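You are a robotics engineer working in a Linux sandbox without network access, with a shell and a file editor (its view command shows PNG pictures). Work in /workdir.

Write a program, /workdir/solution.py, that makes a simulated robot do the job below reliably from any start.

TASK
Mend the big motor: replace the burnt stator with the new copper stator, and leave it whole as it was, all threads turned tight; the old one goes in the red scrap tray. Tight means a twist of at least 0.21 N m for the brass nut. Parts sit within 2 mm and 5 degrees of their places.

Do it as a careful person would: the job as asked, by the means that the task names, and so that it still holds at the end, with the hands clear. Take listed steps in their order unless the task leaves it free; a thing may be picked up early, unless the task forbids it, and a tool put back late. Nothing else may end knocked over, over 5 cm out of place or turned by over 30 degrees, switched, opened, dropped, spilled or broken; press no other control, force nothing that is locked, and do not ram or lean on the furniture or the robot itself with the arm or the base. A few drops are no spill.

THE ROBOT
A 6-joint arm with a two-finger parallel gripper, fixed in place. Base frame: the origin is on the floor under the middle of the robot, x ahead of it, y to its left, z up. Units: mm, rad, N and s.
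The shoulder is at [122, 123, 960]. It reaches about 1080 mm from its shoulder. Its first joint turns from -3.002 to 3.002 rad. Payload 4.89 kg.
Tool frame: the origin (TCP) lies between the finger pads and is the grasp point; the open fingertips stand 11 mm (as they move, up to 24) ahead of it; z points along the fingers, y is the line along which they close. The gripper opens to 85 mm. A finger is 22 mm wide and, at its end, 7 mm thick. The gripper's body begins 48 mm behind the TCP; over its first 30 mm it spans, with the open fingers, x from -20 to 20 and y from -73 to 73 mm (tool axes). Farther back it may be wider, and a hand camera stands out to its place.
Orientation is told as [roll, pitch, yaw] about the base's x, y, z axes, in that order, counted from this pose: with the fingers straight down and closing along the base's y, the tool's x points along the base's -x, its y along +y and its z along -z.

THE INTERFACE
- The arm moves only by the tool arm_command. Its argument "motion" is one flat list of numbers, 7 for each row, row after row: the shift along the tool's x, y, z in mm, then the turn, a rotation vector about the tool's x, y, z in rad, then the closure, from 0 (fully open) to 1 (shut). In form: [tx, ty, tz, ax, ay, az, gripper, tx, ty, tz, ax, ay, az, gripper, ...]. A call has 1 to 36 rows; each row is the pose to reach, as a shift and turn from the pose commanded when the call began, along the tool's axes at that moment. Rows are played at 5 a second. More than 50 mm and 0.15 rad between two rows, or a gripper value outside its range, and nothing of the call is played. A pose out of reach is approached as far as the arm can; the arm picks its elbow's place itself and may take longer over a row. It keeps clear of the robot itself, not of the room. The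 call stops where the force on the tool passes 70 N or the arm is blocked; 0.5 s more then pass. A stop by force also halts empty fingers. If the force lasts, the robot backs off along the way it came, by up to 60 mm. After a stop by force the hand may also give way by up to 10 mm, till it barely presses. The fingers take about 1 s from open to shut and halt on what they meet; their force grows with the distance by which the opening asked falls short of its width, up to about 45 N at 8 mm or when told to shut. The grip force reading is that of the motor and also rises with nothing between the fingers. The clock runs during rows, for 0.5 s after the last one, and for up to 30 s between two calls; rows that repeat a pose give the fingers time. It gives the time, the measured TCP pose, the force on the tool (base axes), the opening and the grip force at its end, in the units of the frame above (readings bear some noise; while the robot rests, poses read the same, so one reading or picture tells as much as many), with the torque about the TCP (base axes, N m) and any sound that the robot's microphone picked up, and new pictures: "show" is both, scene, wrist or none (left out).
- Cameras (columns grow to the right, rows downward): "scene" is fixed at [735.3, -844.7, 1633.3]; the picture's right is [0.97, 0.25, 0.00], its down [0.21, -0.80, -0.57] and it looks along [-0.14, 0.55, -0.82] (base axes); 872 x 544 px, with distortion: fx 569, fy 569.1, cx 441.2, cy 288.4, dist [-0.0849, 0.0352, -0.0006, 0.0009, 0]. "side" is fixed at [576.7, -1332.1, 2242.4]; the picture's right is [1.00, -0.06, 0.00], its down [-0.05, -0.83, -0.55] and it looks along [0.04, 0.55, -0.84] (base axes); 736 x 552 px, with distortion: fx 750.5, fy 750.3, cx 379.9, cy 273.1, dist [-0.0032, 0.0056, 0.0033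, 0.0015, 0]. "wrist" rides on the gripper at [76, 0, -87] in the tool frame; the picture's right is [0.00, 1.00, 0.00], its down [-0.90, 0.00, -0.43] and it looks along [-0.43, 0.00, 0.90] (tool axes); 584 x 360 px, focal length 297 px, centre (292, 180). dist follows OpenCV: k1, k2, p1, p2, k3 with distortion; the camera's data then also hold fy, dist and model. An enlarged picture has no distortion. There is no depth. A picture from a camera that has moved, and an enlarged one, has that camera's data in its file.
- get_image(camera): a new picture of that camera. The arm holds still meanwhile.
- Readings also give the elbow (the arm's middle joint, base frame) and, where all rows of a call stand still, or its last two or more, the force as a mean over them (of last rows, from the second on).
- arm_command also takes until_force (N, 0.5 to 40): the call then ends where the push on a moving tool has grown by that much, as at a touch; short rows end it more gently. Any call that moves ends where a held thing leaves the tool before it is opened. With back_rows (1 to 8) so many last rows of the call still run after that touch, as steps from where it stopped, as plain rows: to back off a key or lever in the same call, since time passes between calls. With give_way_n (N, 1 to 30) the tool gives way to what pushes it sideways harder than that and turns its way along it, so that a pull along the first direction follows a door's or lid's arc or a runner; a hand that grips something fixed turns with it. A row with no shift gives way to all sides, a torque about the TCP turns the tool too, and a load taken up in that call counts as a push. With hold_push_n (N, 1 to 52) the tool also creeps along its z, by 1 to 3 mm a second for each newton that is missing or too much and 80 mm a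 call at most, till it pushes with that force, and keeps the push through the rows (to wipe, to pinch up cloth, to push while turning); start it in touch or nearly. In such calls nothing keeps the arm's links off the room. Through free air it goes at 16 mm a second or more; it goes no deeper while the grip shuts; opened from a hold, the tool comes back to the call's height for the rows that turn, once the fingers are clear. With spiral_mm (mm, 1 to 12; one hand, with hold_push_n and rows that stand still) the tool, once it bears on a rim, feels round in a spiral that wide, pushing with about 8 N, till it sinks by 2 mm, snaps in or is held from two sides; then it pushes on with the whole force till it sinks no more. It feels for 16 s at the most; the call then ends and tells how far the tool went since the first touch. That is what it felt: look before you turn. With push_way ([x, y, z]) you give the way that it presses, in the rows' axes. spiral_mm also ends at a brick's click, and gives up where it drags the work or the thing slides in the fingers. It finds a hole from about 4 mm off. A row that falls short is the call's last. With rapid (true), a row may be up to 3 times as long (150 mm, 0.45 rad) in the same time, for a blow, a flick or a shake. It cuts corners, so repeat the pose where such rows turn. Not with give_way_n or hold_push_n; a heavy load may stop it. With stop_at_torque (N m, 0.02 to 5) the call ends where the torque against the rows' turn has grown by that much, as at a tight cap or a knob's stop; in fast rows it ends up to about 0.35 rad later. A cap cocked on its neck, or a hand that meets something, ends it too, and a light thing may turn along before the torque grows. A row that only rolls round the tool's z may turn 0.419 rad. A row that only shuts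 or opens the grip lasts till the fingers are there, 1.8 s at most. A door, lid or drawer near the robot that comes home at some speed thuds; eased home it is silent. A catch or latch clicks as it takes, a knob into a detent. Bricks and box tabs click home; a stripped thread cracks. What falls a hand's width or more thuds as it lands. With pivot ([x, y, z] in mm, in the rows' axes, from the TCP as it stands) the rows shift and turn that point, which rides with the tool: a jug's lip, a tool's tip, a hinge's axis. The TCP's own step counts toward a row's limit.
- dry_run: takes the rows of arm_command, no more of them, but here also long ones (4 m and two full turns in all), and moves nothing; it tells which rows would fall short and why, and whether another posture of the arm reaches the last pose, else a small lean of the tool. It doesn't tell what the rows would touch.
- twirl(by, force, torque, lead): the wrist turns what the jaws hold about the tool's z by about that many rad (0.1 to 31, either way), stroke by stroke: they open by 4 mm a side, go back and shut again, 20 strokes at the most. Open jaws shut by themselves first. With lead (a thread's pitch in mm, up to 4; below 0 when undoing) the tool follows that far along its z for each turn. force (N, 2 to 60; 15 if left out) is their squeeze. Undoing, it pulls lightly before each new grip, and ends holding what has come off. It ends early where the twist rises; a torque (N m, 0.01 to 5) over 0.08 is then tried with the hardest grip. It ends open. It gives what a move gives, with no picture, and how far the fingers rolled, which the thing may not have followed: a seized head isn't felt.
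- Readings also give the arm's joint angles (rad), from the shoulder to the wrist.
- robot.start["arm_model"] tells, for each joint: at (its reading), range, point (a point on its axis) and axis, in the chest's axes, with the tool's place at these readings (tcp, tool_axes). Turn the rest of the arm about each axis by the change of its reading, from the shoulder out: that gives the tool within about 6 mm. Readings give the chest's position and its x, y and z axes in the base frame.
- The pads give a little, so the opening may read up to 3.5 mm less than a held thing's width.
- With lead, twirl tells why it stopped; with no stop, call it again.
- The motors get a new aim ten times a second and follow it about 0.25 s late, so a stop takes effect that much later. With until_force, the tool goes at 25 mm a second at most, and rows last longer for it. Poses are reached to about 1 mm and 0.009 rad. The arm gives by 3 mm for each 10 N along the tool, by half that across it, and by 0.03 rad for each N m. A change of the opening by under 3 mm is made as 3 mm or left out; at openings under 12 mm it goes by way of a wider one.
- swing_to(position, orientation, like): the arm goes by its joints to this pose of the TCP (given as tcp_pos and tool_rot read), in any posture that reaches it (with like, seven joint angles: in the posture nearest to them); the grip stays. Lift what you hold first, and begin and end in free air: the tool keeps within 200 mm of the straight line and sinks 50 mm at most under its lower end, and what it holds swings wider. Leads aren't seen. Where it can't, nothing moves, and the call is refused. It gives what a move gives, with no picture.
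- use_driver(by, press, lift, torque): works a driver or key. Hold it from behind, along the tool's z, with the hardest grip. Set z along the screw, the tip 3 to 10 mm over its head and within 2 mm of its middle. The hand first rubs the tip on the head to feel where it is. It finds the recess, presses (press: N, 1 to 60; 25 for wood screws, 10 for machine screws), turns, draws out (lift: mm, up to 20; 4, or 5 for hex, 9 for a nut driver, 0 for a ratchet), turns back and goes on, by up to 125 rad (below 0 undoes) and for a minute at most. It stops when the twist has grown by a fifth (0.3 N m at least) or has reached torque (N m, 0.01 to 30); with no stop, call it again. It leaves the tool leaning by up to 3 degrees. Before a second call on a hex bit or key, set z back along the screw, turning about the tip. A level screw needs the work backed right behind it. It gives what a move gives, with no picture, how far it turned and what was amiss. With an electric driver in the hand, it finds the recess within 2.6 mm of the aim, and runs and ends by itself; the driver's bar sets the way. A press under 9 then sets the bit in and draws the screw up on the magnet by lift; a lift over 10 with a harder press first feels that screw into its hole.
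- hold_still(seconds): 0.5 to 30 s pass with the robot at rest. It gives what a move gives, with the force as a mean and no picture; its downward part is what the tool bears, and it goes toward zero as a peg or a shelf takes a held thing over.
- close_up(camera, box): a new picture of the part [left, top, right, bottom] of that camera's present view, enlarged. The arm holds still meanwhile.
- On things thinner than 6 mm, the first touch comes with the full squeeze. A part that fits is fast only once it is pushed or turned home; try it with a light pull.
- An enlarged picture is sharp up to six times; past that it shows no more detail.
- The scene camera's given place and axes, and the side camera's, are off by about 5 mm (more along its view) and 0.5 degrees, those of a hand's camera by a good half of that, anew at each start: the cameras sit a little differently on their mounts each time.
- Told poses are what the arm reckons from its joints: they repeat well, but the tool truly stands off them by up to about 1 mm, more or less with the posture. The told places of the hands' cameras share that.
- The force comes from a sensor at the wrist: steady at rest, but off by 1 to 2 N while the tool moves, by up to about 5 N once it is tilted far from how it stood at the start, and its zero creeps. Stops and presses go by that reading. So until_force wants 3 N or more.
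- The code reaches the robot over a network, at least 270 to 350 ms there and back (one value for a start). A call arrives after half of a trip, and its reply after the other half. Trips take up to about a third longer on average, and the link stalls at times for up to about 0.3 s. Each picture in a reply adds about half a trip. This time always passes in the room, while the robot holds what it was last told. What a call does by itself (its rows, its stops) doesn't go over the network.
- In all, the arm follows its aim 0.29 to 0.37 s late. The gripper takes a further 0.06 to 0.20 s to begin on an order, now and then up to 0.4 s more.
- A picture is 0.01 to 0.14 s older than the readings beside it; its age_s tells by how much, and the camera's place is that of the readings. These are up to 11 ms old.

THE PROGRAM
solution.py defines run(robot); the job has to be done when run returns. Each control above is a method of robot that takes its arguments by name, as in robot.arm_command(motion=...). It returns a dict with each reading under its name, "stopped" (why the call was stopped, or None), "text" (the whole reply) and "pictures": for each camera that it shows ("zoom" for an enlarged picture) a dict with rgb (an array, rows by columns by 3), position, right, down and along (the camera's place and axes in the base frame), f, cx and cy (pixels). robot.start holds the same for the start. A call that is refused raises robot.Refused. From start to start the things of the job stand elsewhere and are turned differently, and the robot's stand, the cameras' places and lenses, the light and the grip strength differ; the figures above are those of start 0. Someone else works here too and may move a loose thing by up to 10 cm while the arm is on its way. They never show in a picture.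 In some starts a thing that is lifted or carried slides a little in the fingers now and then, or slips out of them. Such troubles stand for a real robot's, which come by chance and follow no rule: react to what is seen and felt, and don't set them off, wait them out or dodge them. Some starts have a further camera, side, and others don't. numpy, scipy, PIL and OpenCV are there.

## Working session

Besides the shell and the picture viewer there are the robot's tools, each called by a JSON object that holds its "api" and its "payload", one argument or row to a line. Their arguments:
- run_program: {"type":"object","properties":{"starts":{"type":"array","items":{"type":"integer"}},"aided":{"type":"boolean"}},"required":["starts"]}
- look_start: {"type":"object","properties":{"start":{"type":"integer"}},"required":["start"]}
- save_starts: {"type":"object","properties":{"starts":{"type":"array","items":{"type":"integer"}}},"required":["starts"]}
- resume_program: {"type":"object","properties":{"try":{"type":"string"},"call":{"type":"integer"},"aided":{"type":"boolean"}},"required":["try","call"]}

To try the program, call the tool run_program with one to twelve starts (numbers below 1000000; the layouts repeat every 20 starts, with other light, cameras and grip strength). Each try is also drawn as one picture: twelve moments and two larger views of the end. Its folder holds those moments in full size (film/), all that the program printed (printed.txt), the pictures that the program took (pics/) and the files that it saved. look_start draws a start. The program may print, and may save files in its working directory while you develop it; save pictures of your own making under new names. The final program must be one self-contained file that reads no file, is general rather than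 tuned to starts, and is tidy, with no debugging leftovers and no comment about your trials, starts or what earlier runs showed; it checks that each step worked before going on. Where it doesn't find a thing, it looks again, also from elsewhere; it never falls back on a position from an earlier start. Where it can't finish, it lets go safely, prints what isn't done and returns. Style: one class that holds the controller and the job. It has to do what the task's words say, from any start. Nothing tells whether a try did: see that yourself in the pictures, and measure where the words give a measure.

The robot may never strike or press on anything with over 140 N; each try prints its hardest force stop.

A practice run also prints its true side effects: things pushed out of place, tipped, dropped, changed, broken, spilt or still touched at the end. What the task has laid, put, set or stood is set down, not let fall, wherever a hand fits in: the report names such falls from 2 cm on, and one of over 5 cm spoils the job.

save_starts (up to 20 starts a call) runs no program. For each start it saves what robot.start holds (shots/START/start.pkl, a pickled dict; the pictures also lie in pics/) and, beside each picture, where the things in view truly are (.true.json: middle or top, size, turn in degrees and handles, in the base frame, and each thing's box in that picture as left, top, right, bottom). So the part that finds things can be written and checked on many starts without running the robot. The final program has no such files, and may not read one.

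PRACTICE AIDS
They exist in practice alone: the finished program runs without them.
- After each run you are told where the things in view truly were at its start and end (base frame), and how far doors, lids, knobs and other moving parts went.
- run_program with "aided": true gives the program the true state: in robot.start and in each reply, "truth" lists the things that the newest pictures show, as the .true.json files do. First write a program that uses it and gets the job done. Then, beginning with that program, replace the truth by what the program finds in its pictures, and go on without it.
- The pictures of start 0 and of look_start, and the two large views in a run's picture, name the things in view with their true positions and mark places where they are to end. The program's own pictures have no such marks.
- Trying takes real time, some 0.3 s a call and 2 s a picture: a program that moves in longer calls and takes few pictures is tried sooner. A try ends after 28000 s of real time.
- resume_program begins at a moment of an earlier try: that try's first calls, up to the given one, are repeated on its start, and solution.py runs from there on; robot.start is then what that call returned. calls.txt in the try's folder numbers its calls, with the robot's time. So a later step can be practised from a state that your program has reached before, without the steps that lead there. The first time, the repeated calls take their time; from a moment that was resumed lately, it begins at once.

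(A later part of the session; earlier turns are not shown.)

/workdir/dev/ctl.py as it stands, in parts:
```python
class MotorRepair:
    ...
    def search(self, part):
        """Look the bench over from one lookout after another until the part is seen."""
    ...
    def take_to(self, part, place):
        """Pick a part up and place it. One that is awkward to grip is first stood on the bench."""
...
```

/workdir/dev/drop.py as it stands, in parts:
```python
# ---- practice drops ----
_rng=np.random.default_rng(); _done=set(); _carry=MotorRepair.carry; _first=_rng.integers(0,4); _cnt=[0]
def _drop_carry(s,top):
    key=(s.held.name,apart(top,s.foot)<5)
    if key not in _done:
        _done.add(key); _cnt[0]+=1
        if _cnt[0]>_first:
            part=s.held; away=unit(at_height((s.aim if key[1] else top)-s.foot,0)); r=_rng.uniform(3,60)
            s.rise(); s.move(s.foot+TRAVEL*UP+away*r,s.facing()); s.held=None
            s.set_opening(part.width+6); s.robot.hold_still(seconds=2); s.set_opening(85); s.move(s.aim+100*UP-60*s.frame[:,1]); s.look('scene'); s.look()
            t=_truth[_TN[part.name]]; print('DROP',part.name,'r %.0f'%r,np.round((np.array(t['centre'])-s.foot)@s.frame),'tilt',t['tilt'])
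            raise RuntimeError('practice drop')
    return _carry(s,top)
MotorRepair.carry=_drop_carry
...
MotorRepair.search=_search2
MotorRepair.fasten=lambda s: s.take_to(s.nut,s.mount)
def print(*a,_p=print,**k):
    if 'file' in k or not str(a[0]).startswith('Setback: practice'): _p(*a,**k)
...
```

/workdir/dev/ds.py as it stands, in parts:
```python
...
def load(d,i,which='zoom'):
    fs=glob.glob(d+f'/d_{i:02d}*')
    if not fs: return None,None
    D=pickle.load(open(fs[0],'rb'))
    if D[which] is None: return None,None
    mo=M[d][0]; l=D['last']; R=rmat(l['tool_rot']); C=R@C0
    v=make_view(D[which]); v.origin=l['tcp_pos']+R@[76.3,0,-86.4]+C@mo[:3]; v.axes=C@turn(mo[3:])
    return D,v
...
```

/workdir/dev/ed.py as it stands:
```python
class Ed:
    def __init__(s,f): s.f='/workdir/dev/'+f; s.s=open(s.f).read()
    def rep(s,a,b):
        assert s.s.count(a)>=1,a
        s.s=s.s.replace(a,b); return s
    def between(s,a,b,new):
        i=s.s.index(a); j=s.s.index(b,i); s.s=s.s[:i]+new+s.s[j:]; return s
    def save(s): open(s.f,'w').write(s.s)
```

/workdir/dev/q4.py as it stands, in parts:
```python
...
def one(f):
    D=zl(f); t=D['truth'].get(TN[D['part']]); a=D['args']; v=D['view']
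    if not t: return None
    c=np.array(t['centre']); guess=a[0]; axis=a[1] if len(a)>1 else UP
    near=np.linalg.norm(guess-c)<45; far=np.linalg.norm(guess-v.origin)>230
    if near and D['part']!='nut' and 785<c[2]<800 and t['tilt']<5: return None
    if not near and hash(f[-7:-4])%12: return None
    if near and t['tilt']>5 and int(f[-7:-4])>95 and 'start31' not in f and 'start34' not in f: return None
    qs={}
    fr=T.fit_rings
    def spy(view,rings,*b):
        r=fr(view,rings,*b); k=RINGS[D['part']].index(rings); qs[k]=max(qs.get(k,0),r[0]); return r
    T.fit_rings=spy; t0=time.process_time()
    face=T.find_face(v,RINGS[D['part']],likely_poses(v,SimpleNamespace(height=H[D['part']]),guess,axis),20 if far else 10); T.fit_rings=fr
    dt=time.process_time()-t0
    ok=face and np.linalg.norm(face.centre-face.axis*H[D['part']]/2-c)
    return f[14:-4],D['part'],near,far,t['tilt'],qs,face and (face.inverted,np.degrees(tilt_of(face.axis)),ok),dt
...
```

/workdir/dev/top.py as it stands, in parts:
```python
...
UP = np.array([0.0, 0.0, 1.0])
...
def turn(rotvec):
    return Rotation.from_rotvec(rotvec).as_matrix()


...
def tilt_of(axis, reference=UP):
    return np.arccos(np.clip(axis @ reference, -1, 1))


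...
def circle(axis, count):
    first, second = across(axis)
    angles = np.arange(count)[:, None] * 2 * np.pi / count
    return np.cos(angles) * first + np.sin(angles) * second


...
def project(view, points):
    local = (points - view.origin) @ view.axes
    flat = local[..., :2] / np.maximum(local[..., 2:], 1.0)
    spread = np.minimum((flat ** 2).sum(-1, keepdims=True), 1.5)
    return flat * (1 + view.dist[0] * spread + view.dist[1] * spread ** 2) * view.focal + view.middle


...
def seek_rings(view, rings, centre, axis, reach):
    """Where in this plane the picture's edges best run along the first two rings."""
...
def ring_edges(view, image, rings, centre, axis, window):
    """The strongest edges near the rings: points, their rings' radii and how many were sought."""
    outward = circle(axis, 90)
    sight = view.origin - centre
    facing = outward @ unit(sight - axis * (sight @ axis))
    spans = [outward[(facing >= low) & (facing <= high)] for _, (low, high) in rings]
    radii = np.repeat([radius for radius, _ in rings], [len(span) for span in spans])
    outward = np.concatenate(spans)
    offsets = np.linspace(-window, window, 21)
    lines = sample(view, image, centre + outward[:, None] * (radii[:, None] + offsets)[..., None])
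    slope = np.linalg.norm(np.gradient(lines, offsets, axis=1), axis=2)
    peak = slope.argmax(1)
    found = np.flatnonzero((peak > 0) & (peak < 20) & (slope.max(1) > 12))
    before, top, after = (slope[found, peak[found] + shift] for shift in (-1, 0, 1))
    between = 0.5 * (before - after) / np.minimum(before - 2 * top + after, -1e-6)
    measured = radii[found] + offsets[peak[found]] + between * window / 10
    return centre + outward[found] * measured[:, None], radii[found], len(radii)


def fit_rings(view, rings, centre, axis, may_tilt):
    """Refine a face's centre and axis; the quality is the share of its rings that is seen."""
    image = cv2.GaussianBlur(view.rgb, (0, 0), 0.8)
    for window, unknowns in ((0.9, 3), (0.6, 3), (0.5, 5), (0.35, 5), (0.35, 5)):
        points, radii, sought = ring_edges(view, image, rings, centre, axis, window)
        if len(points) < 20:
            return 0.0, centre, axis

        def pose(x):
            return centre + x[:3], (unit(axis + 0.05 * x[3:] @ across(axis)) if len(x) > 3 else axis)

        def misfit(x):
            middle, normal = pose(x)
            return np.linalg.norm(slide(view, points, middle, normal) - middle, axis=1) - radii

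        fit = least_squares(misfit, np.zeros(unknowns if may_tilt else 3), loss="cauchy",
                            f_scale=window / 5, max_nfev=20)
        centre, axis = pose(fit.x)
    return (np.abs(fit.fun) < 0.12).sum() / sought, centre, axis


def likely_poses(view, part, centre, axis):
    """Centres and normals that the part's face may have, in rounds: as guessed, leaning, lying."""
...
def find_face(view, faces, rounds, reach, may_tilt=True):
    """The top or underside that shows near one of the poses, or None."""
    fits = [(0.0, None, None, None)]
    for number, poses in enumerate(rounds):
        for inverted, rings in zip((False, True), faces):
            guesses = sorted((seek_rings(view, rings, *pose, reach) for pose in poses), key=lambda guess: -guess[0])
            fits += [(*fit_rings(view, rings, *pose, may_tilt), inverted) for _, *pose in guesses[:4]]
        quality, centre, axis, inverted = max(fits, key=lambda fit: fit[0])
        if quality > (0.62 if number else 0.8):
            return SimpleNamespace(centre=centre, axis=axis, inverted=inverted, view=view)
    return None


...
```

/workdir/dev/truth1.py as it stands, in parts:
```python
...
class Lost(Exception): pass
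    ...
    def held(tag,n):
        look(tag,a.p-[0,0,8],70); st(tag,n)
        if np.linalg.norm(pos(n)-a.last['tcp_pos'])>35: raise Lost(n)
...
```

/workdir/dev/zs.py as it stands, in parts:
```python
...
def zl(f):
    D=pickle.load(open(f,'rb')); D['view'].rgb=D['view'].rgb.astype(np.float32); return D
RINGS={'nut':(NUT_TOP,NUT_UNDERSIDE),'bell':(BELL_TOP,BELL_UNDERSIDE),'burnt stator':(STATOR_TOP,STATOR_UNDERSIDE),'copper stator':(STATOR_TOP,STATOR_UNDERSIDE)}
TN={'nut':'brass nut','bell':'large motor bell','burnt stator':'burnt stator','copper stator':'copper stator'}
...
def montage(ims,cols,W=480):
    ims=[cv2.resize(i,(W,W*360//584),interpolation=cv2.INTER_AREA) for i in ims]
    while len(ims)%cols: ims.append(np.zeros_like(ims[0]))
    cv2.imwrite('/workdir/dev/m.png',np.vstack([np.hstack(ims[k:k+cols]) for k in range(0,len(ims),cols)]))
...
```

View /workdir/dev/m.png

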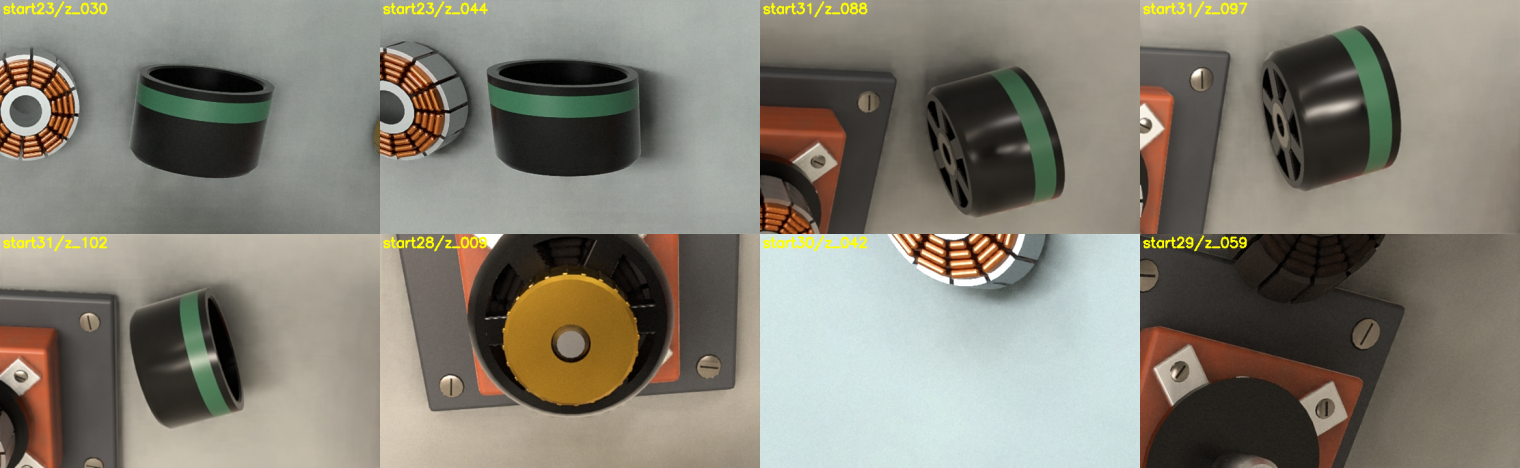

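```bash
cd /workdir && grep -n "z9$\|z8$\|z10$" runs/021_start28/log.txt | cut -c1-160; cat > dev/q6.py <<'E'
import sys; sys.path.insert(0,'/workdir/dev')
from zs import *
D=zl('runs/021_start28/z_009.pkl'); v=D['view']; g=D['args'][0]; print(g,v.origin,D['result'])
ims=[]
for rings in RINGS['nut']:
    f=find_face(v,[rings],likely_poses(v,SimpleNamespace(height=15),g,UP),10)
    s=seek_rings(v,rings,g,UP,10); q,c,a=fit_rings(v,rings,*s[1:],True); print(s[0],s[1]-g,q,c-g,a,f and f.centre-g)
    if f: c,a=f.centre,f.axis
    im=v.rgb[:,:,::-1].astype(np.uint8).copy()
    for r,_ in rings:
        for p in project(v,c+r*circle(a,40)): cv2.circle(im,(int(p[0]),int(p[1])),1,(255,0,0),-1)
    ims.append(im)
montage(ims,2,584)
E
python3 dev/q6.py
```

```text
14:  29 measure nut [ 640.23 -470.32  825.56] -> [ 640.5  -470.73  820.35] q 0.91 tilt 0.6 true [643.0, -474.0, 818.0] tilt 0 yaw -45.0 z8
15:  31 measure nut [ 640.23 -470.32  825.56] -> [ 640.25 -470.4   819.88] q 0.92 tilt 0.5 true [643.0, -474.0, 818.0] tilt 0 yaw -45.0 z9
16:  35 measure nut [ 640.23 -470.32  825.56] -> [ 638.97 -473.79  820.2 ] q 0.97 tilt 0.1 true [643.0, -474.0, 818.0] tilt 0 yaw -45.0 z10
[ 640.23 -470.32  825.56] [ 608.95 -496.47  956.7 ] (array([ 640.25, -470.4 ,  819.88]), array([ 0.01, -0.01,  1.  ]))
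0.8143512056495175 [-1.25 -1.25  0.  ] 0.47101449275362317 [-1.53 -1.37  0.07] [-0.04 -0.03  1.  ] [ 0.03 -0.06 -5.8 ]
0.42493360332068036 [-1.25 -1.25  0.  ] 0.6333333333333333 [-0.13 -0.23 -5.09] [ 0.02 -0.01  1.  ] [-0.13 -0.23 -5.09]
```

View /workdir/dev/m.png

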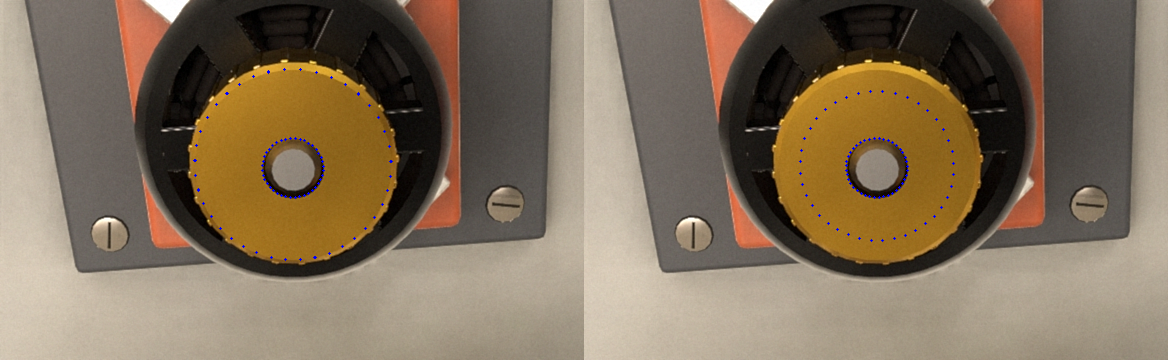

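```bash
cd /workdir && cat > dev/e3.py <<'E'
import sys; sys.path.insert(0,'/workdir/dev')
from ed import Ed
t=Ed('top.py')
t.rep('''points, their rings' radii and how many were sought."""''','''points, their rings' radii and all radii sought."""''')
t.rep("radii[found], len(radii)","radii[found], radii")
t.rep('''the quality is the share of its rings that is seen."""''','''the quality is the share seen of the worse of its main rings."""''')
t.rep('''    return (np.abs(fit.fun) < 0.12).sum() / sought, centre, axis''','''    seen = radii[np.abs(fit.fun) < 0.12]
    return min(np.sum(seen == radius) / np.sum(sought == radius) for radius, _ in rings[:2]), centre, axis''')
t.rep("quality > (0.62 if number else 0.8)","quality > (0.55 if number else 0.7)")
t.save()
E
python3 dev/e3.py; cat > dev/q5.py <<'E'
import pickle,numpy as np
R=pickle.load(open('/workdir/dev/q4.pkl','rb'))
for inv in (0,1):
  for p in ('nut','bell','burnt stator','copper stator'):
    for far in (0,1):
        x=[r for r in R if r[2] and r[1]==p and r[3]==far and (r[4]>150 if inv else r[4]<40)]
        if x: print('under' if inv else 'top',p,'far' if far else 'near',len(x),'right q',np.round(np.sort([r[5].get(inv,0) for r in x])[:5],2),'med %.2f'%np.median([r[5].get(inv,0) for r in x]),'wrong q',np.round(np.sort([r[5].get(1-inv,0) for r in x])[-3:],2),'bad',[r[0][2:] for r in x if not r[6] or r[6][0]!=inv or r[6][2]>9][:5])
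for r in R:
    if r[2] and 40<=r[4]<=150: print(r[0],r[1],'far' if r[3] else 'near',r[4],{k:round(float(v),2) for k,v in r[5].items()},r[6] and (r[6][0],int(r[6][1]),round(float(r[6][2]),1)))
no=[r for r in R if not r[2]]
print('absent',len(no),'found',[(r[0],r[1],r[6]) for r in no if r[6]],'max q',sorted(round(float(max(r[5].values())),2) for r in no)[-8:],'time',np.median([r[7] for r in no]))
E
sed -i 's/hash(f\[-7:-4\])%12/int(f[-7:-4])%4/' dev/q4.py; time OMP_NUM_THREADS=1 OPENBLAS_NUM_THREADS=1 timeout 570 python3 dev/q4.py '020_*' '021_start2*' '021_start30' '021_start31' '021_start34' && python3 dev/q5.py
```

```text
705
top nut near 318 right q [0.78 0.78 0.81 0.81 0.81] med 0.95 wrong q [0.31 0.33 0.34] bad []
top nut far 23 right q [0.62 0.69 0.7  0.72 0.73] med 0.83 wrong q [0.13 0.16 0.28] bad []
top bell near 67 right q [0.6  0.66 0.68 0.71 0.74] med 0.93 wrong q [0.32 0.36 0.37] bad []
top bell far 1 right q [0.94] med 0.94 wrong q [0.23] bad []
top burnt stator near 30 right q [0.88 0.91 0.92 0.93 0.94] med 0.97 wrong q [0.17 0.17 0.19] bad []
top burnt stator far 1 right q [0.82] med 0.82 wrong q [0] bad []
top copper stator near 66 right q [0.77 0.8  0.8  0.81 0.82] med 0.94 wrong q [0.13 0.14 0.17] bad []
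top copper stator far 23 right q [0.76 0.77 0.8  0.82 0.82] med 0.89 wrong q [0.08 0.08 0.1 ] bad []
under nut near 9 right q [0.71 0.71 0.89 0.9  0.91] med 0.91 wrong q [0.22 0.28 0.28] bad []
under nut far 2 right q [0.6  0.89] med 0.74 wrong q [0.   0.56] bad []
under bell far 7 right q [0.56 0.62 0.64 0.66 0.73] med 0.66 wrong q [0.04 0.26 0.26] bad []
under burnt stator far 5 right q [0.27 0.5  0.58 0.58 0.6 ] med 0.58 wrong q [0.4  0.51 0.54] bad ['1_start29/z_037', '1_start29/z_059']
under copper stator near 20 right q [0.9  0.91 0.92 0.92 0.92] med 0.94 wrong q [0.2  0.21 0.22] bad []
under copper stator far 25 right q [0.28 0.44 0.81 0.88 0.88] med 0.94 wrong q [0.93 0.93 0.94] bad ['1_start30/z_042', '1_start30/z_048', '1_start34/z_104']
021_start23/z_030 bell far 90 {0: 0.22, 1: 0.21} None
021_start23/z_044 bell far 90 {0: 0.26, 1: 0.21} None
021_start23/z_051 bell far 90 {0: 0.22, 1: 0.21} None
021_start23/z_057 bell far 90 {0: 0.26, 1: 0.31} None
021_start31/z_088 bell far 90 {0: 0.19, 1: 0.18} None
021_start31/z_097 bell far 90 {0: 0.33, 1: 0.2} None
021_start31/z_102 bell far 90 {0: 0.24, 1: 0.23} None
absent 101 found [] max q [0.37, 0.37, 0.38, 0.39, 0.4, 0.4, 0.42, 0.42] time 3.430842479000006
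real	3m58.615s
user	7m6.245s
sys	0m46.242s
```

```bash
cd /workdir && sed -i 's/quality > (0.55 if number else 0.7)/quality > (0.5 if number else 0.7)/' dev/top.py && python3 - <<'E'
import sys; sys.path.insert(0,'/workdir/dev')
from ed import Ed
e=Ed('drop.py')
e.rep("def _drop_carry(s,top):","def _drop_carry(s,top,axis=UP):")
e.rep("    if key not in _done:","    if key not in _done and tilt_of(-s.grip[1])<0.15 and not s.held.inverted:")
e.rep("return _carry(s,top)","return _carry(s,top,axis)")
e.rep("_first=_rng.integers(0,4)","_first=_rng.integers(0,3)")
e.rep("r=_rng.uniform(3,60)","r=_rng.uniform(8,50); away=turn(_rng.uniform(-2,2)*UP)@away")
e.rep("print('DROP',part.name,'r %.0f'%r,","print('DROP',part.name,np.round(away*r@s.frame)[:2],")
e.rep("MotorRepair.fasten=lambda s: s.take_to(s.nut,s.mount)\n","")
e.save()
E
cat dev/top.py dev/ctl.py dev/trace.py dev/drop.py > solution.py && python3 -m py_compile solution.py && echo ok
```

```text
ok
```

{"api": "run_program", "payload": {
  "starts": [23,24,25,30,31,32],
  "aided": true
}}

```text
start 23: the program ran to its end; ended at 432 s after 241 calls; force stops 0; side effects: stator new on the floor; scrap tray was pushed out of place; picture: runs/023_start23/film.png
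truly, at the start (base frame, mm): copper stator middle [619.0, -471.0, 751.0], turned -126.0 degrees; large motor bell middle [643.0, -332.0, 795.0], turned -45.0 degrees; brass nut middle [643.0, -332.0, 818.0], turned -45.0 degrees; burnt stator middle [643.0, -332.0, 790.0], turned -45.0 degrees; red scrap tray top [530.0, -205.0, 744.0], turned -45.0 degrees; red scrap tray middle [530.0, -205.0, 752.0], turned -45.0 degrees; leaflet middle [758.0, -185.0, 873.0], turned -46.0 degrees
truly, at the end (base frame, mm): copper stator middle [1660.0, -2744.0, 21.0], turned 123.0 degrees; large motor bell middle [554.0, -427.0, 756.0], turned -29.0 degrees; brass nut middle [511.0, -344.0, 747.0], turned 3.0 degrees; burnt stator middle [476.0, -149.0, 755.0], turned 54.0 degrees; red scrap tray top [476.0, -148.0, 744.0], turned -79.0 degrees; leaflet middle [758.0, -185.0, 873.0], turned -46.0 degrees; red scrap tray middle [476.0, -148.0, 752.0], turned -79.0 degrees; red banana plug middle [851.0, -575.0, 746.0], turned -45.0 degrees; red test lead middle [816.0, -654.0, 743.0]; red banana plug middle [894.0, -619.0, 746.0], turned -45.0 degrees
truly, parts that move: door lever turns from 0 (shut) to 40 (open) degrees: -0 at the start, -0 to -0 on the way, -0 at the end
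DROP burnt stator [-41.  -6.] [-167.  -20.   11.] tilt 0
DROP copper stator [ -8. -19.] [2107. -972. -719.] tilt 90
NOT FOUND

start 24: the program ran to its end; ended at 256 s after 141 calls; force stops 0; side effects: none; picture: runs/023_start24/film.png
truly, at the start (base frame, mm): copper stator middle [494.0, -495.0, 751.0], turned 38.0 degrees; large motor bell middle [608.0, -368.0, 795.0], turned -45.0 degrees; brass nut middle [608.0, -368.0, 818.0], turned -45.0 degrees; burnt stator middle [608.0, -368.0, 790.0], turned -45.0 degrees; red scrap tray top [495.0, -240.0, 744.0], turned -45.0 degrees; red scrap tray middle [495.0, -240.0, 752.0], turned -45.0 degrees; leaflet middle [762.0, -222.0, 873.0], turned -40.0 degrees
truly, at the end (base frame, mm): copper stator middle [494.0, -495.0, 751.0], turned 38.0 degrees; large motor bell middle [608.0, -368.0, 795.0], turned -43.0 degrees; brass nut middle [516.0, -131.0, 747.0], turned -58.0 degrees; burnt stator middle [608.0, -368.0, 790.0], turned -45.0 degrees; red scrap tray top [493.0, -242.0, 744.0], turned -44.0 degrees; red banana plug middle [815.0, -610.0, 746.0], turned -45.0 degrees; leaflet middle [762.0, -222.0, 873.0], turned -40.0 degrees; red scrap tray middle [493.0, -242.0, 752.0], turned -44.0 degrees; red test lead middle [781.0, -689.0, 743.0]; red banana plug middle [859.0, -654.0, 746.0], turned -45.0 degrees; black banana plug middle [896.0, -691.0, 746.0], turned -45.0 degrees
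DROP nut [-24.  25.] [-230.  108.    7.] tilt 180
Setback: the hand cannot get at the nut.
Setback: the hand cannot get at the nut.
Setback: the hand cannot get at the nut.
Setback: the hand cannot get at the nut.
Stopped: too many setbacks. Not done: take the nut off; take the bell off; scrap the burnt stator; fit the copper stator; fit the bell; fit and tighten the nut; draw the hand clear.

start 25: the program ran to its end; ended at 433 s after 238 calls; force stops 0; side effects: none; picture: runs/023_start25/film.png
truly, at the start (base frame, mm): copper stator middle [613.0, -427.0, 751.0], turned -105.0 degrees; large motor bell middle [679.0, -297.0, 795.0], turned -45.0 degrees; brass nut middle [679.0, -297.0, 818.0], turned -45.0 degrees; burnt stator middle [679.0, -297.0, 790.0], turned -45.0 degrees; red scrap tray top [566.0, -170.0, 744.0], turned -45.0 degrees; red scrap tray middle [566.0, -170.0, 752.0], turned -45.0 degrees
truly, at the end (base frame, mm): copper stator middle [613.0, -427.0, 751.0], turned -105.0 degrees; large motor bell middle [664.0, -147.0, 765.0], turned 18.0 degrees; brass nut middle [549.0, -309.0, 747.0], turned -178.0 degrees; burnt stator middle [679.0, -297.0, 790.0], turned -44.0 degrees; red scrap tray top [562.0, -170.0, 744.0], turned -45.0 degrees; leaflet middle [831.0, -146.0, 873.0], turned -49.0 degrees; red scrap tray middle [562.0, -170.0, 752.0], turned -45.0 degrees; red banana plug middle [886.0, -540.0, 746.0], turned -45.0 degrees; red test lead middle [852.0, -618.0, 743.0]; red banana plug middle [930.0, -583.0, 746.0], turned -45.0 degrees
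DROP nut [30. -1.] [104.  14.   7.] tilt 0
Setback: the bell slipped out of the fingers.
DROP bell [-20.  41.] [-102.  111.   25.] tilt 90
Setback: the hand cannot get at the bell.
Setback: the hand cannot get at the bell.
Setback: the hand cannot get at the bell.
Stopped: too many setbacks. Not done: take the bell off; scrap the burnt stator; fit the copper stator; fit the bell; fit and tighten the nut; draw the hand clear.

start 30: the program ran to its end; ended at 640 s after 306 calls; force stops 0; side effects: none; picture: runs/023_start30/film.png
truly, at the start (base frame, mm): copper stator middle [736.0, -475.0, 751.0], turned 109.0 degrees; large motor bell middle [643.0, -403.0, 795.0], turned -45.0 degrees; brass nut middle [643.0, -403.0, 818.0], turned -45.0 degrees; burnt stator middle [643.0, -403.0, 790.0], turned -45.0 degrees; red scrap tray top [530.0, -276.0, 744.0], turned -45.0 degrees; red scrap tray middle [530.0, -276.0, 752.0], turned -45.0 degrees
truly, at the end (base frame, mm): copper stator middle [736.0, -475.0, 751.0], turned 109.0 degrees; large motor bell middle [554.0, -491.0, 756.0], turned -39.0 degrees; brass nut middle [512.0, -415.0, 747.0], turned 6.0 degrees; burnt stator middle [622.0, -524.0, 761.0], turned -47.0 degrees; red scrap tray top [530.0, -276.0, 744.0], turned -45.0 degrees; red scrap tray middle [530.0, -276.0, 752.0], turned -45.0 degrees; leaflet middle [807.0, -256.0, 873.0], turned -44.0 degrees; red banana plug middle [851.0, -646.0, 746.0], turned -45.0 degrees; red test lead middle [816.0, -724.0, 743.0]; red banana plug middle [894.0, -689.0, 746.0], turned -45.0 degrees
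DROP burnt stator [-1.  9.] [38. 65. 11.] tilt 180
Setback: the burnt stator slipped out of the fingers.
NOT FOUND

start 31: the program ran to its end; ended at 1232 s after 516 calls; force stops 0; side effects: none; picture: runs/023_start31/film.png
truly, at the start (base frame, mm): copper stator middle [663.0, -557.0, 751.0], turned 136.0 degrees; large motor bell middle [643.0, -403.0, 795.0], turned -45.0 degrees; brass nut middle [643.0, -403.0, 818.0], turned -45.0 degrees; burnt stator middle [643.0, -403.0, 790.0], turned -45.0 degrees; red scrap tray top [530.0, -276.0, 744.0], turned -45.0 degrees; door lever middle [573.0, 165.0, 1021.0], turned to -0.0 degrees (shut 0.0, open 40.0); door middle [369.0, 369.0, 999.0], turned to -0.0 degrees (shut 0.0, open 100.0)
truly, at the end (base frame, mm): copper stator middle [663.0, -557.0, 751.0], turned 136.0 degrees; large motor bell middle [552.0, -487.0, 756.0], turned 75.0 degrees; brass nut middle [492.0, -409.0, 747.0], turned -163.0 degrees; burnt stator middle [627.0, -243.0, 760.0], turned -98.0 degrees; red scrap tray top [529.0, -275.0, 744.0], turned -44.0 degrees; red scrap tray middle [529.0, -275.0, 752.0], turned -44.0 degrees; leaflet middle [793.0, -255.0, 873.0], turned -47.0 degrees
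truly, parts that move: door lever turns from 0 (shut) to 40 (open) degrees: -0 at the start, -0 to -0 on the way, -0 at the end; door turns from 0 (shut) to 100 (open) degrees: -0 at the start, -0 to -0 on the way, -0 at the end
DROP nut [-5. -9.] [-20. -99.   7.] tilt 180
DROP bell [  7. -10.] [ 6. -9. 69.] tilt 35
DROP burnt stator [-17.  14.] [-124.  103.   20.] tilt 90
Setback: the hand cannot get at the burnt stator.
Setback: the hand cannot get at the burnt stator.
Setback: the hand cannot get at the burnt stator.
Setback: the hand cannot get at the burnt stator.
Stopped: too many setbacks. Not done: scrap the burnt stator; fit the copper stator; fit the bell; fit and tighten the nut; draw the hand clear.

start 32: the program ran to its end; ended at 1043 s after 562 calls; force stops 0; side effects: scrap tray was pushed out of place; picture: runs/023_start32/film.png
truly, at the start (base frame, mm): copper stator middle [502.0, -552.0, 751.0], turned -100.0 degrees; large motor bell middle [573.0, -403.0, 795.0], turned -45.0 degrees; brass nut middle [573.0, -403.0, 818.0], turned -45.0 degrees; burnt stator middle [573.0, -403.0, 790.0], turned -45.0 degrees; red scrap tray top [460.0, -276.0, 744.0], turned -45.0 degrees; door lever middle [503.0, 165.0, 1021.0], turned to -0.0 degrees (shut 0.0, open 40.0); red scrap tray middle [460.0, -276.0, 752.0], turned -45.0 degrees; leaflet middle [764.0, -303.0, 873.0], turned -44.0 degrees
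truly, at the end (base frame, mm): copper stator middle [573.0, -403.0, 790.0], turned -13.0 degrees; large motor bell middle [626.0, -561.0, 756.0], turned -52.0 degrees; brass nut middle [442.0, -414.0, 747.0], turned 98.0 degrees; burnt stator middle [581.0, -518.0, 755.0], turned -132.0 degrees; red scrap tray top [539.0, -536.0, 744.0], turned -25.0 degrees; red scrap tray middle [539.0, -536.0, 752.0], turned -25.0 degrees; red banana plug middle [780.0, -646.0, 746.0], turned -45.0 degrees; red test lead middle [745.0, -724.0, 743.0]; red banana plug middle [824.0, -689.0, 746.0], turned -45.0 degrees; leaflet middle [765.0, -303.0, 873.0], turned -44.0 degrees; black banana plug middle [861.0, -726.0, 746.0], turned -45.0 degrees; black test lead middle [825.0, -805.0, 743.0]; black banana plug middle [904.0, -770.0, 746.0], turned -45.0 degrees; red banana plug middle [942.0, -808.0, 746.0], turned -45.0 degrees
truly, parts that move: door lever turns from 0 (shut) to 40 (open) degrees: -0 at the start, -0 to -0 on the way, -0 at the end
DROP nut [-13.  22.] [-52.  61.  15.] tilt 90
DROP bell [  7. -11.] [ 8. -8. 69.] tilt 35
DROP burnt stator [-23.  43.] [-30.  85.  11.] tilt 180
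DROP copper stator [49. 10.] [159. -85.  11.] tilt 0
DROP bell [-35.  -0.] [-104.   25.   16.] tilt 180
Setback: something is in the way.
Setback: the bell slipped out of the fingers.
Setback: something is in the way.
Setback: something is in the way.
Stopped: too many setbacks. Not done: fit the bell; fit and tighten the nut; draw the hand clear.
```

```bash
cd /workdir && cat > dev/lg.py <<'E'
import sys,re
run,a,b=sys.argv[1],float(sys.argv[2]),float(sys.argv[3]); t=0
for l in open('/workdir/runs/%s/log.txt'%run):
    m=re.match(r'\s*(\d+) ',l)
    if m: t=int(m.group(1))
    if not a<=t<=b or re.search(r'turn_nut|look |plan .*-> None| (approach|release|carry)\(',l): continue
    m=re.search(r'!None q (\S+)',l)
    if m and float(m.group(1))<0.4 and len(sys.argv)<5: continue
    l=re.sub(r'(measure [a-z ]+) \[[^\]]*\] ',r'\1 ',l); l=re.sub(r'(\d)\.\d+(?=[ \]])(?<!q 0\.\d\d)',r'\1',l) if 0 else l
    l=re.sub(r'\[([^\]]*)\]',lambda m:'['+' '.join('%.0f'%float(x) for x in m.group(1).replace(',',' ').split())+']',l)
    print(re.sub(r' +',' ',l.strip())[:150].replace('measure ','m ').replace(' stator',''))
E
python3 dev/lg.py 023_start32 860 1050
```

```text
861 m bell -> !None q 0.96 true [514 -314 756] tilt 180 yaw 37.0 z124
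861 m bell -> [515 -313 772] q 0.74 tilt 0.5 INV true [514 -314 756] tilt 180 yaw 37.0 z125
861 plan bell -> ([506 -323 770],R) lean 57 yaw -132
877 m bell -> [514 -314 772] q 0.90 tilt 0.6 INV true [514 -314 756] tilt 180 yaw 37.0 z126
881 m bell -> [515 -314 772] q 0.86 tilt 0.7 INV true [514 -314 756] tilt 180 yaw 37.0 z127
888 squeeze(bell) -> None w 52.0 gf 37.3 F [2 1 5] T 0.13 j6 0.79 z 770.9
891 lay_down()
891 plan bell -> ([495 -505 777],R) lean 33 yaw 48
891 plan bell -> ([511 -517 777],R) lean 33 yaw 48
891 plan bell -> ([465 -501 777],R) lean 33 yaw 48
891 plan bell -> ([499 -479 777],R) lean 33 yaw 48
891 plan bell -> ([479 -517 777],R) lean 33 yaw 48
891 plan bell -> ([549 -513 777],R) lean 36 yaw -132
891 plan bell -> ([527 -531 778],R) lean 33 yaw 48
891 plan bell -> ([549 -513 791],R) lean 36 yaw -132
!RAISE carry something is in the way
!RAISE lay_down something is in the way
904 let_go()
904 park()
904 plan bell -> ([499 -506 770],R) lean 57 yaw -117
904 plan bell -> ([499 -506 784],R) lean 57 yaw -117
917 m bell -> [506 -495 786] q 0.78 tilt 0.5 INV true [505 -495 769] tilt 180 yaw 51.0 z128
921 lower(770.96) -> False top [504 -495 779] F [4 -1 5]
!RAISE park the bell met something on its way down
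927 survey()
933 survey -> None tray [427 -455 740] card 115.00 spots 60
933 pick(bell)
933 search(bell)
936 m bell -> !None q 0.97 true [505 -496 756] tilt 180 yaw 51.0 z131
936 m bell -> [505 -496 771] q 0.71 tilt 0.7 INV true [505 -496 756] tilt 180 yaw 51.0 z132
936 plan bell -> ([497 -505 770],R) lean 57 yaw -130
954 m bell -> [505 -497 772] q 0.80 tilt 0.6 INV true [505 -496 756] tilt 180 yaw 51.0 z133
957 m bell -> [505 -496 772] q 0.79 tilt 0.6 INV true [505 -496 756] tilt 180 yaw 51.0 z134
964 squeeze(bell) -> None w 53.6 gf 37.9 F [3 1 11] T 0.2 j6 0.66 z 772.9
967 lay_down()
967 plan bell -> ([655 -487 779],R) lean 33 yaw -131
967 plan bell -> ([636 -510 778],R) lean 33 yaw 50
967 plan bell -> ([655 -487 793],R) lean 33 yaw -131
!RAISE carry the bell slipped out of the fingers
!RAISE lay_down the bell slipped out of the fingers
976 let_go()
980 survey()
986 survey -> None tray [539 -535 740] card 115.00 spots 60
986 pick(bell)
986 search(bell)
989 m bell -> !None q 0.92 true [626 -561 756] tilt 180 yaw -52.0 z137
989 m bell -> [627 -558 772] q 0.67 tilt 0.2 INV true [626 -561 756] tilt 180 yaw -52.0 z138
989 plan bell -> ([620 -569 770],R) lean 57 yaw -124
1008 m bell -> [627 -561 772] q 0.79 tilt 0.4 INV true [626 -561 756] tilt 180 yaw -52.0 z139
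!RAISE approach something is in the way
!RAISE pick something is in the way
1011 let_go()
1016 survey()
1022 survey -> None tray [539 -535 740] card 114.00 spots 60
1022 pick(bell)
1022 plan bell -> ([619 -571 770],R) lean 57 yaw -129
1035 m bell -> [626 -561 771] q 0.79 tilt 0.5 INV true [626 -561 756] tilt 180 yaw -52.0 z141
!RAISE approach something is in the way
!RAISE pick something is in the way
1038 let_go()
```

View /workdir/runs/023_start32/film.png

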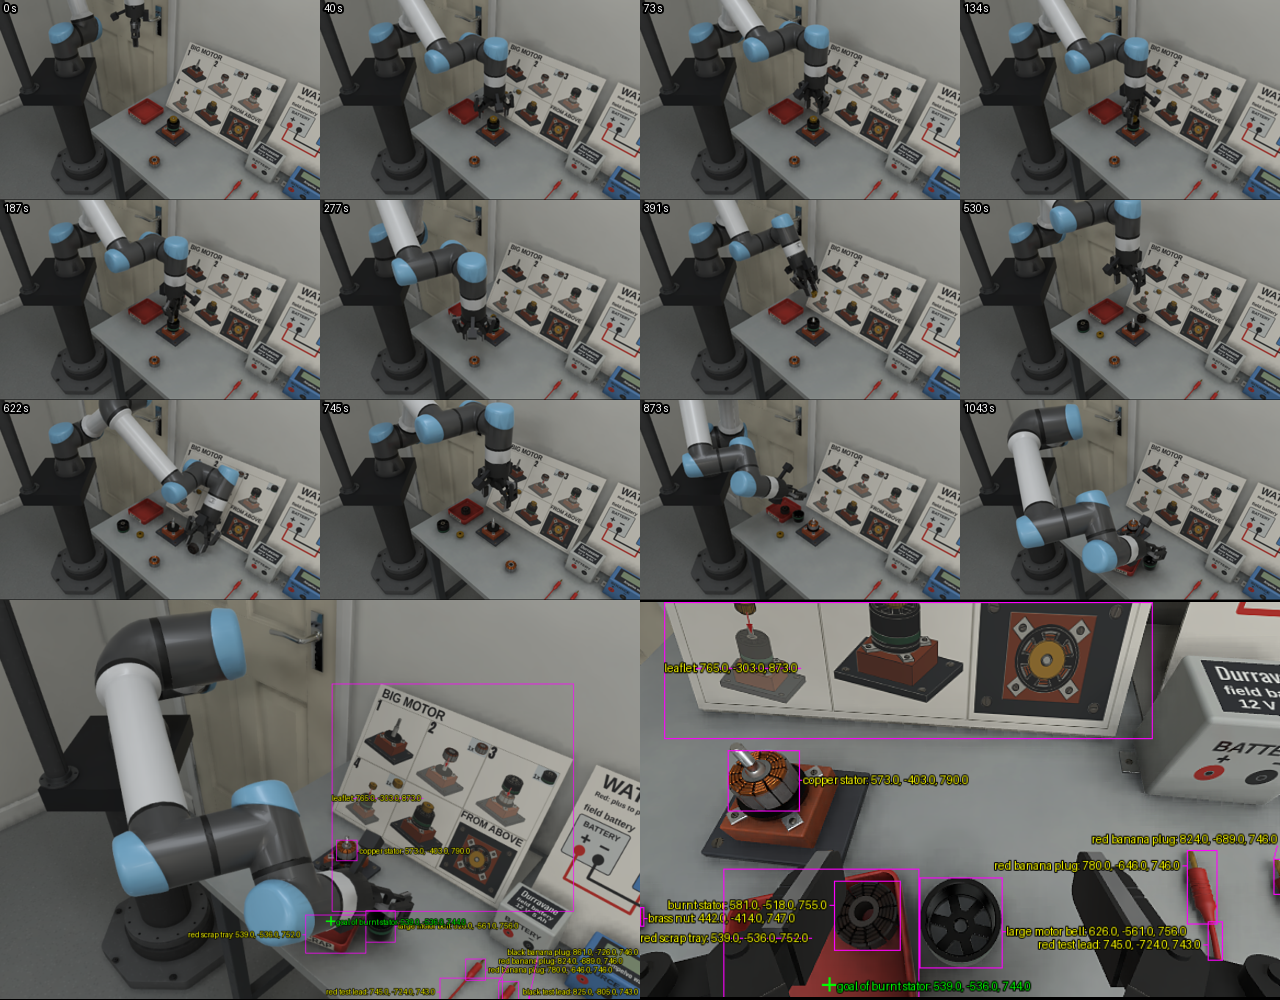

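```bash
cd /workdir && for p in nut bell "burnt stator" "copper stator"; do grep -h "squeeze($p)" runs/02[013]_*/log.txt | sed 's/.* w \([0-9.]*\) .*/\1/' | sort -n | awk -v p="$p" '{a[NR]=$1} END{print p,NR,a[1],a[2],a[3],"..",a[int(NR/2)],"..",a[NR-3],a[NR-2],a[NR-1],a[NR]}'; done; python3 dev/lg.py 023_start32 845 861 | grep survey; echo; python3 dev/lg.py 023_start30 300 640 | head -50; python3 dev/zs.py 3 460 '023_start32/z_12[567]' '023_start24/z_02[2-4]'
```

```text
nut 273 28.8 28.8 28.8 .. 29.6 .. 30.1 30.1 30.1 30.1
bell 44 49.1 49.3 49.3 .. 50.0 .. 50.1 50.5 52.0 53.6
burnt stator 28 39.6 40.0 40.3 .. 40.8 .. 40.8 40.9 40.9 41.0
copper stator 26 39.5 39.5 39.7 .. 40.7 .. 40.8 40.8 40.8 41.0

304 m burnt -> [718 -383 762] q 0.78 tilt 0.3 INV true [717 -383 751] tilt 180 yaw -19.0 z36
304 plan burnt -> ([718 -383 767],R) lean 0 yaw 32
314 m burnt -> [717 -383 762] q 0.81 tilt 0.4 INV true [717 -383 751] tilt 180 yaw -19.0 z37
318 m burnt -> [717 -383 763] q 0.57 tilt 0.1 INV true [717 -383 751] tilt 180 yaw -19.0 z38
321 squeeze(burnt) -> None w 40.5 gf 34.0 F [-0 -0 -0] T 0.0 j6 -1.25 z 767.2
324 park()
324 plan burnt -> ([632 -532 767],R) lean 0 yaw 47
324 plan burnt -> ([632 -532 781],R) lean 0 yaw 47
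331 m burnt -> [632 -533 776] q 0.53 tilt 0.2 INV true [632 -533 765] tilt 180 yaw -4.0 z39
336 lower(762.46) -> True top [632 -533 763] F [-0 -0 0]
340 m burnt -> [633 -533 762] q 0.84 tilt 0.0 INV true [632 -533 751] tilt 180 yaw -4.0 z40
340 pick(burnt)
340 plan burnt -> ([626 -545 766],R) lean 57 yaw -118
356 m burnt -> [632 -534 762] q 0.94 tilt 0.2 INV true [632 -533 751] tilt 180 yaw -4.0 z41
359 m burnt -> [632 -533 762] q 0.96 tilt 0.6 INV true [632 -533 751] tilt 180 yaw -4.0 z42
362 squeeze(burnt) -> None w 40.8 gf 34.1 F [1 -1 1] T 0.26 j6 0.61 z 766.1
365 lay_down()
365 plan burnt -> ([642 -522 775],R) lean 33 yaw -133
365 plan burnt -> ([621 -544 775],R) lean 33 yaw 47
365 plan burnt -> ([642 -522 789],R) lean 33 yaw -133
376 m burnt -> [639 -525 775] q 0.60 tilt 90.5 INV true [631 -533 775] tilt 90 yaw -44.0 z43
381 lower(760.96) -> True top [639 -525 761] F [0 0 2]
386 m burnt -> [634 -521 761] q 0.66 tilt 90.5 INV true [626 -529 761] tilt 90 yaw -44.0 z44
386 pick(burnt)
386 plan burnt -> ([616 -540 775],R) lean 32 yaw 46
401 m burnt -> [619 -537 760] q 0.96 tilt 90.3 true [626 -529 761] tilt 90 yaw -44.0 z45
404 m burnt -> [619 -537 761] q 0.90 tilt 90.2 true [626 -529 761] tilt 90 yaw -44.0 z46
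408 squeeze(burnt) -> None w 40.8 gf 34.4 F [-0 -1 0] T 0.09 j6 -1.97 z 774.3
!STOP 409.7 stopped in row 6: the held thing left the tool; the commanded pose is now the measured one 12.1
!RAISE pick the burnt slipped out of the fingers
410 let_go()
412 survey()
415 survey -> None tray [532 -273 740] card 130.00 spots 60
415 pick(burnt)
415 search(burnt)
523 m burnt -> !None q 0.49 true [622 -524 761] tilt 90 yaw -47.0 z78
!RAISE search the burnt is not in sight
```

View /workdir/dev/m.png

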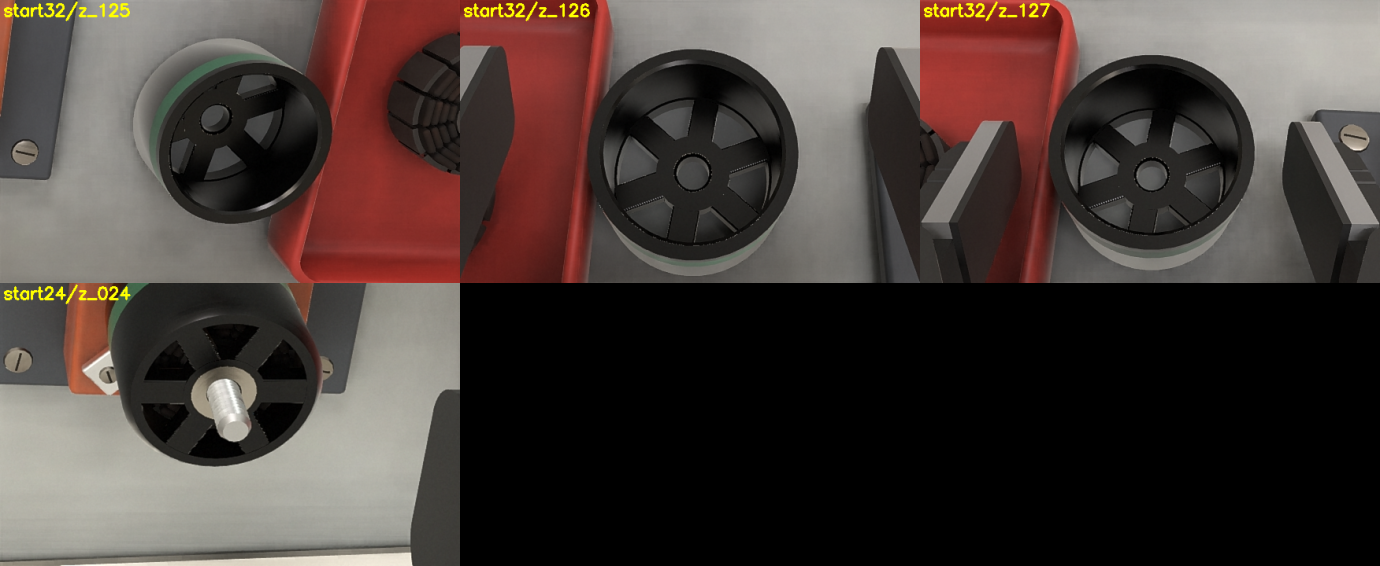

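```bash
cd /workdir && cat > dev/near.py <<'E'
import sys; sys.path.insert(0,'/workdir/dev')
from zs import *
run,a,b=sys.argv[1],int(sys.argv[2]),int(sys.argv[3]); ims=[]
for n in range(a,b+1):
    fs=glob.glob('/workdir/runs/%s/z_%03d.pkl'%(run,n))
    if not fs: continue
    D=pickle.load(open(fs[0],'rb')); t=D['truth'].get(TN[D['part']])
    if t and np.linalg.norm(D['args'][0]-t['centre'])<45:
        im=D['view'].rgb[:,:,::-1].astype(np.uint8).copy(); cv2.putText(im,'%d %s'%(n,D['result'] is not None),(4,20),0,0.7,(0,255,255),2); ims.append(im)
        p=project(D['view'],D['args'][0]); cv2.circle(im,(int(p[0]),int(p[1])),4,(255,0,0),-1)
montage(ims[:12],4,380); print(len(ims))
E
python3 dev/near.py 023_start30 38 120
```

```text
15
```

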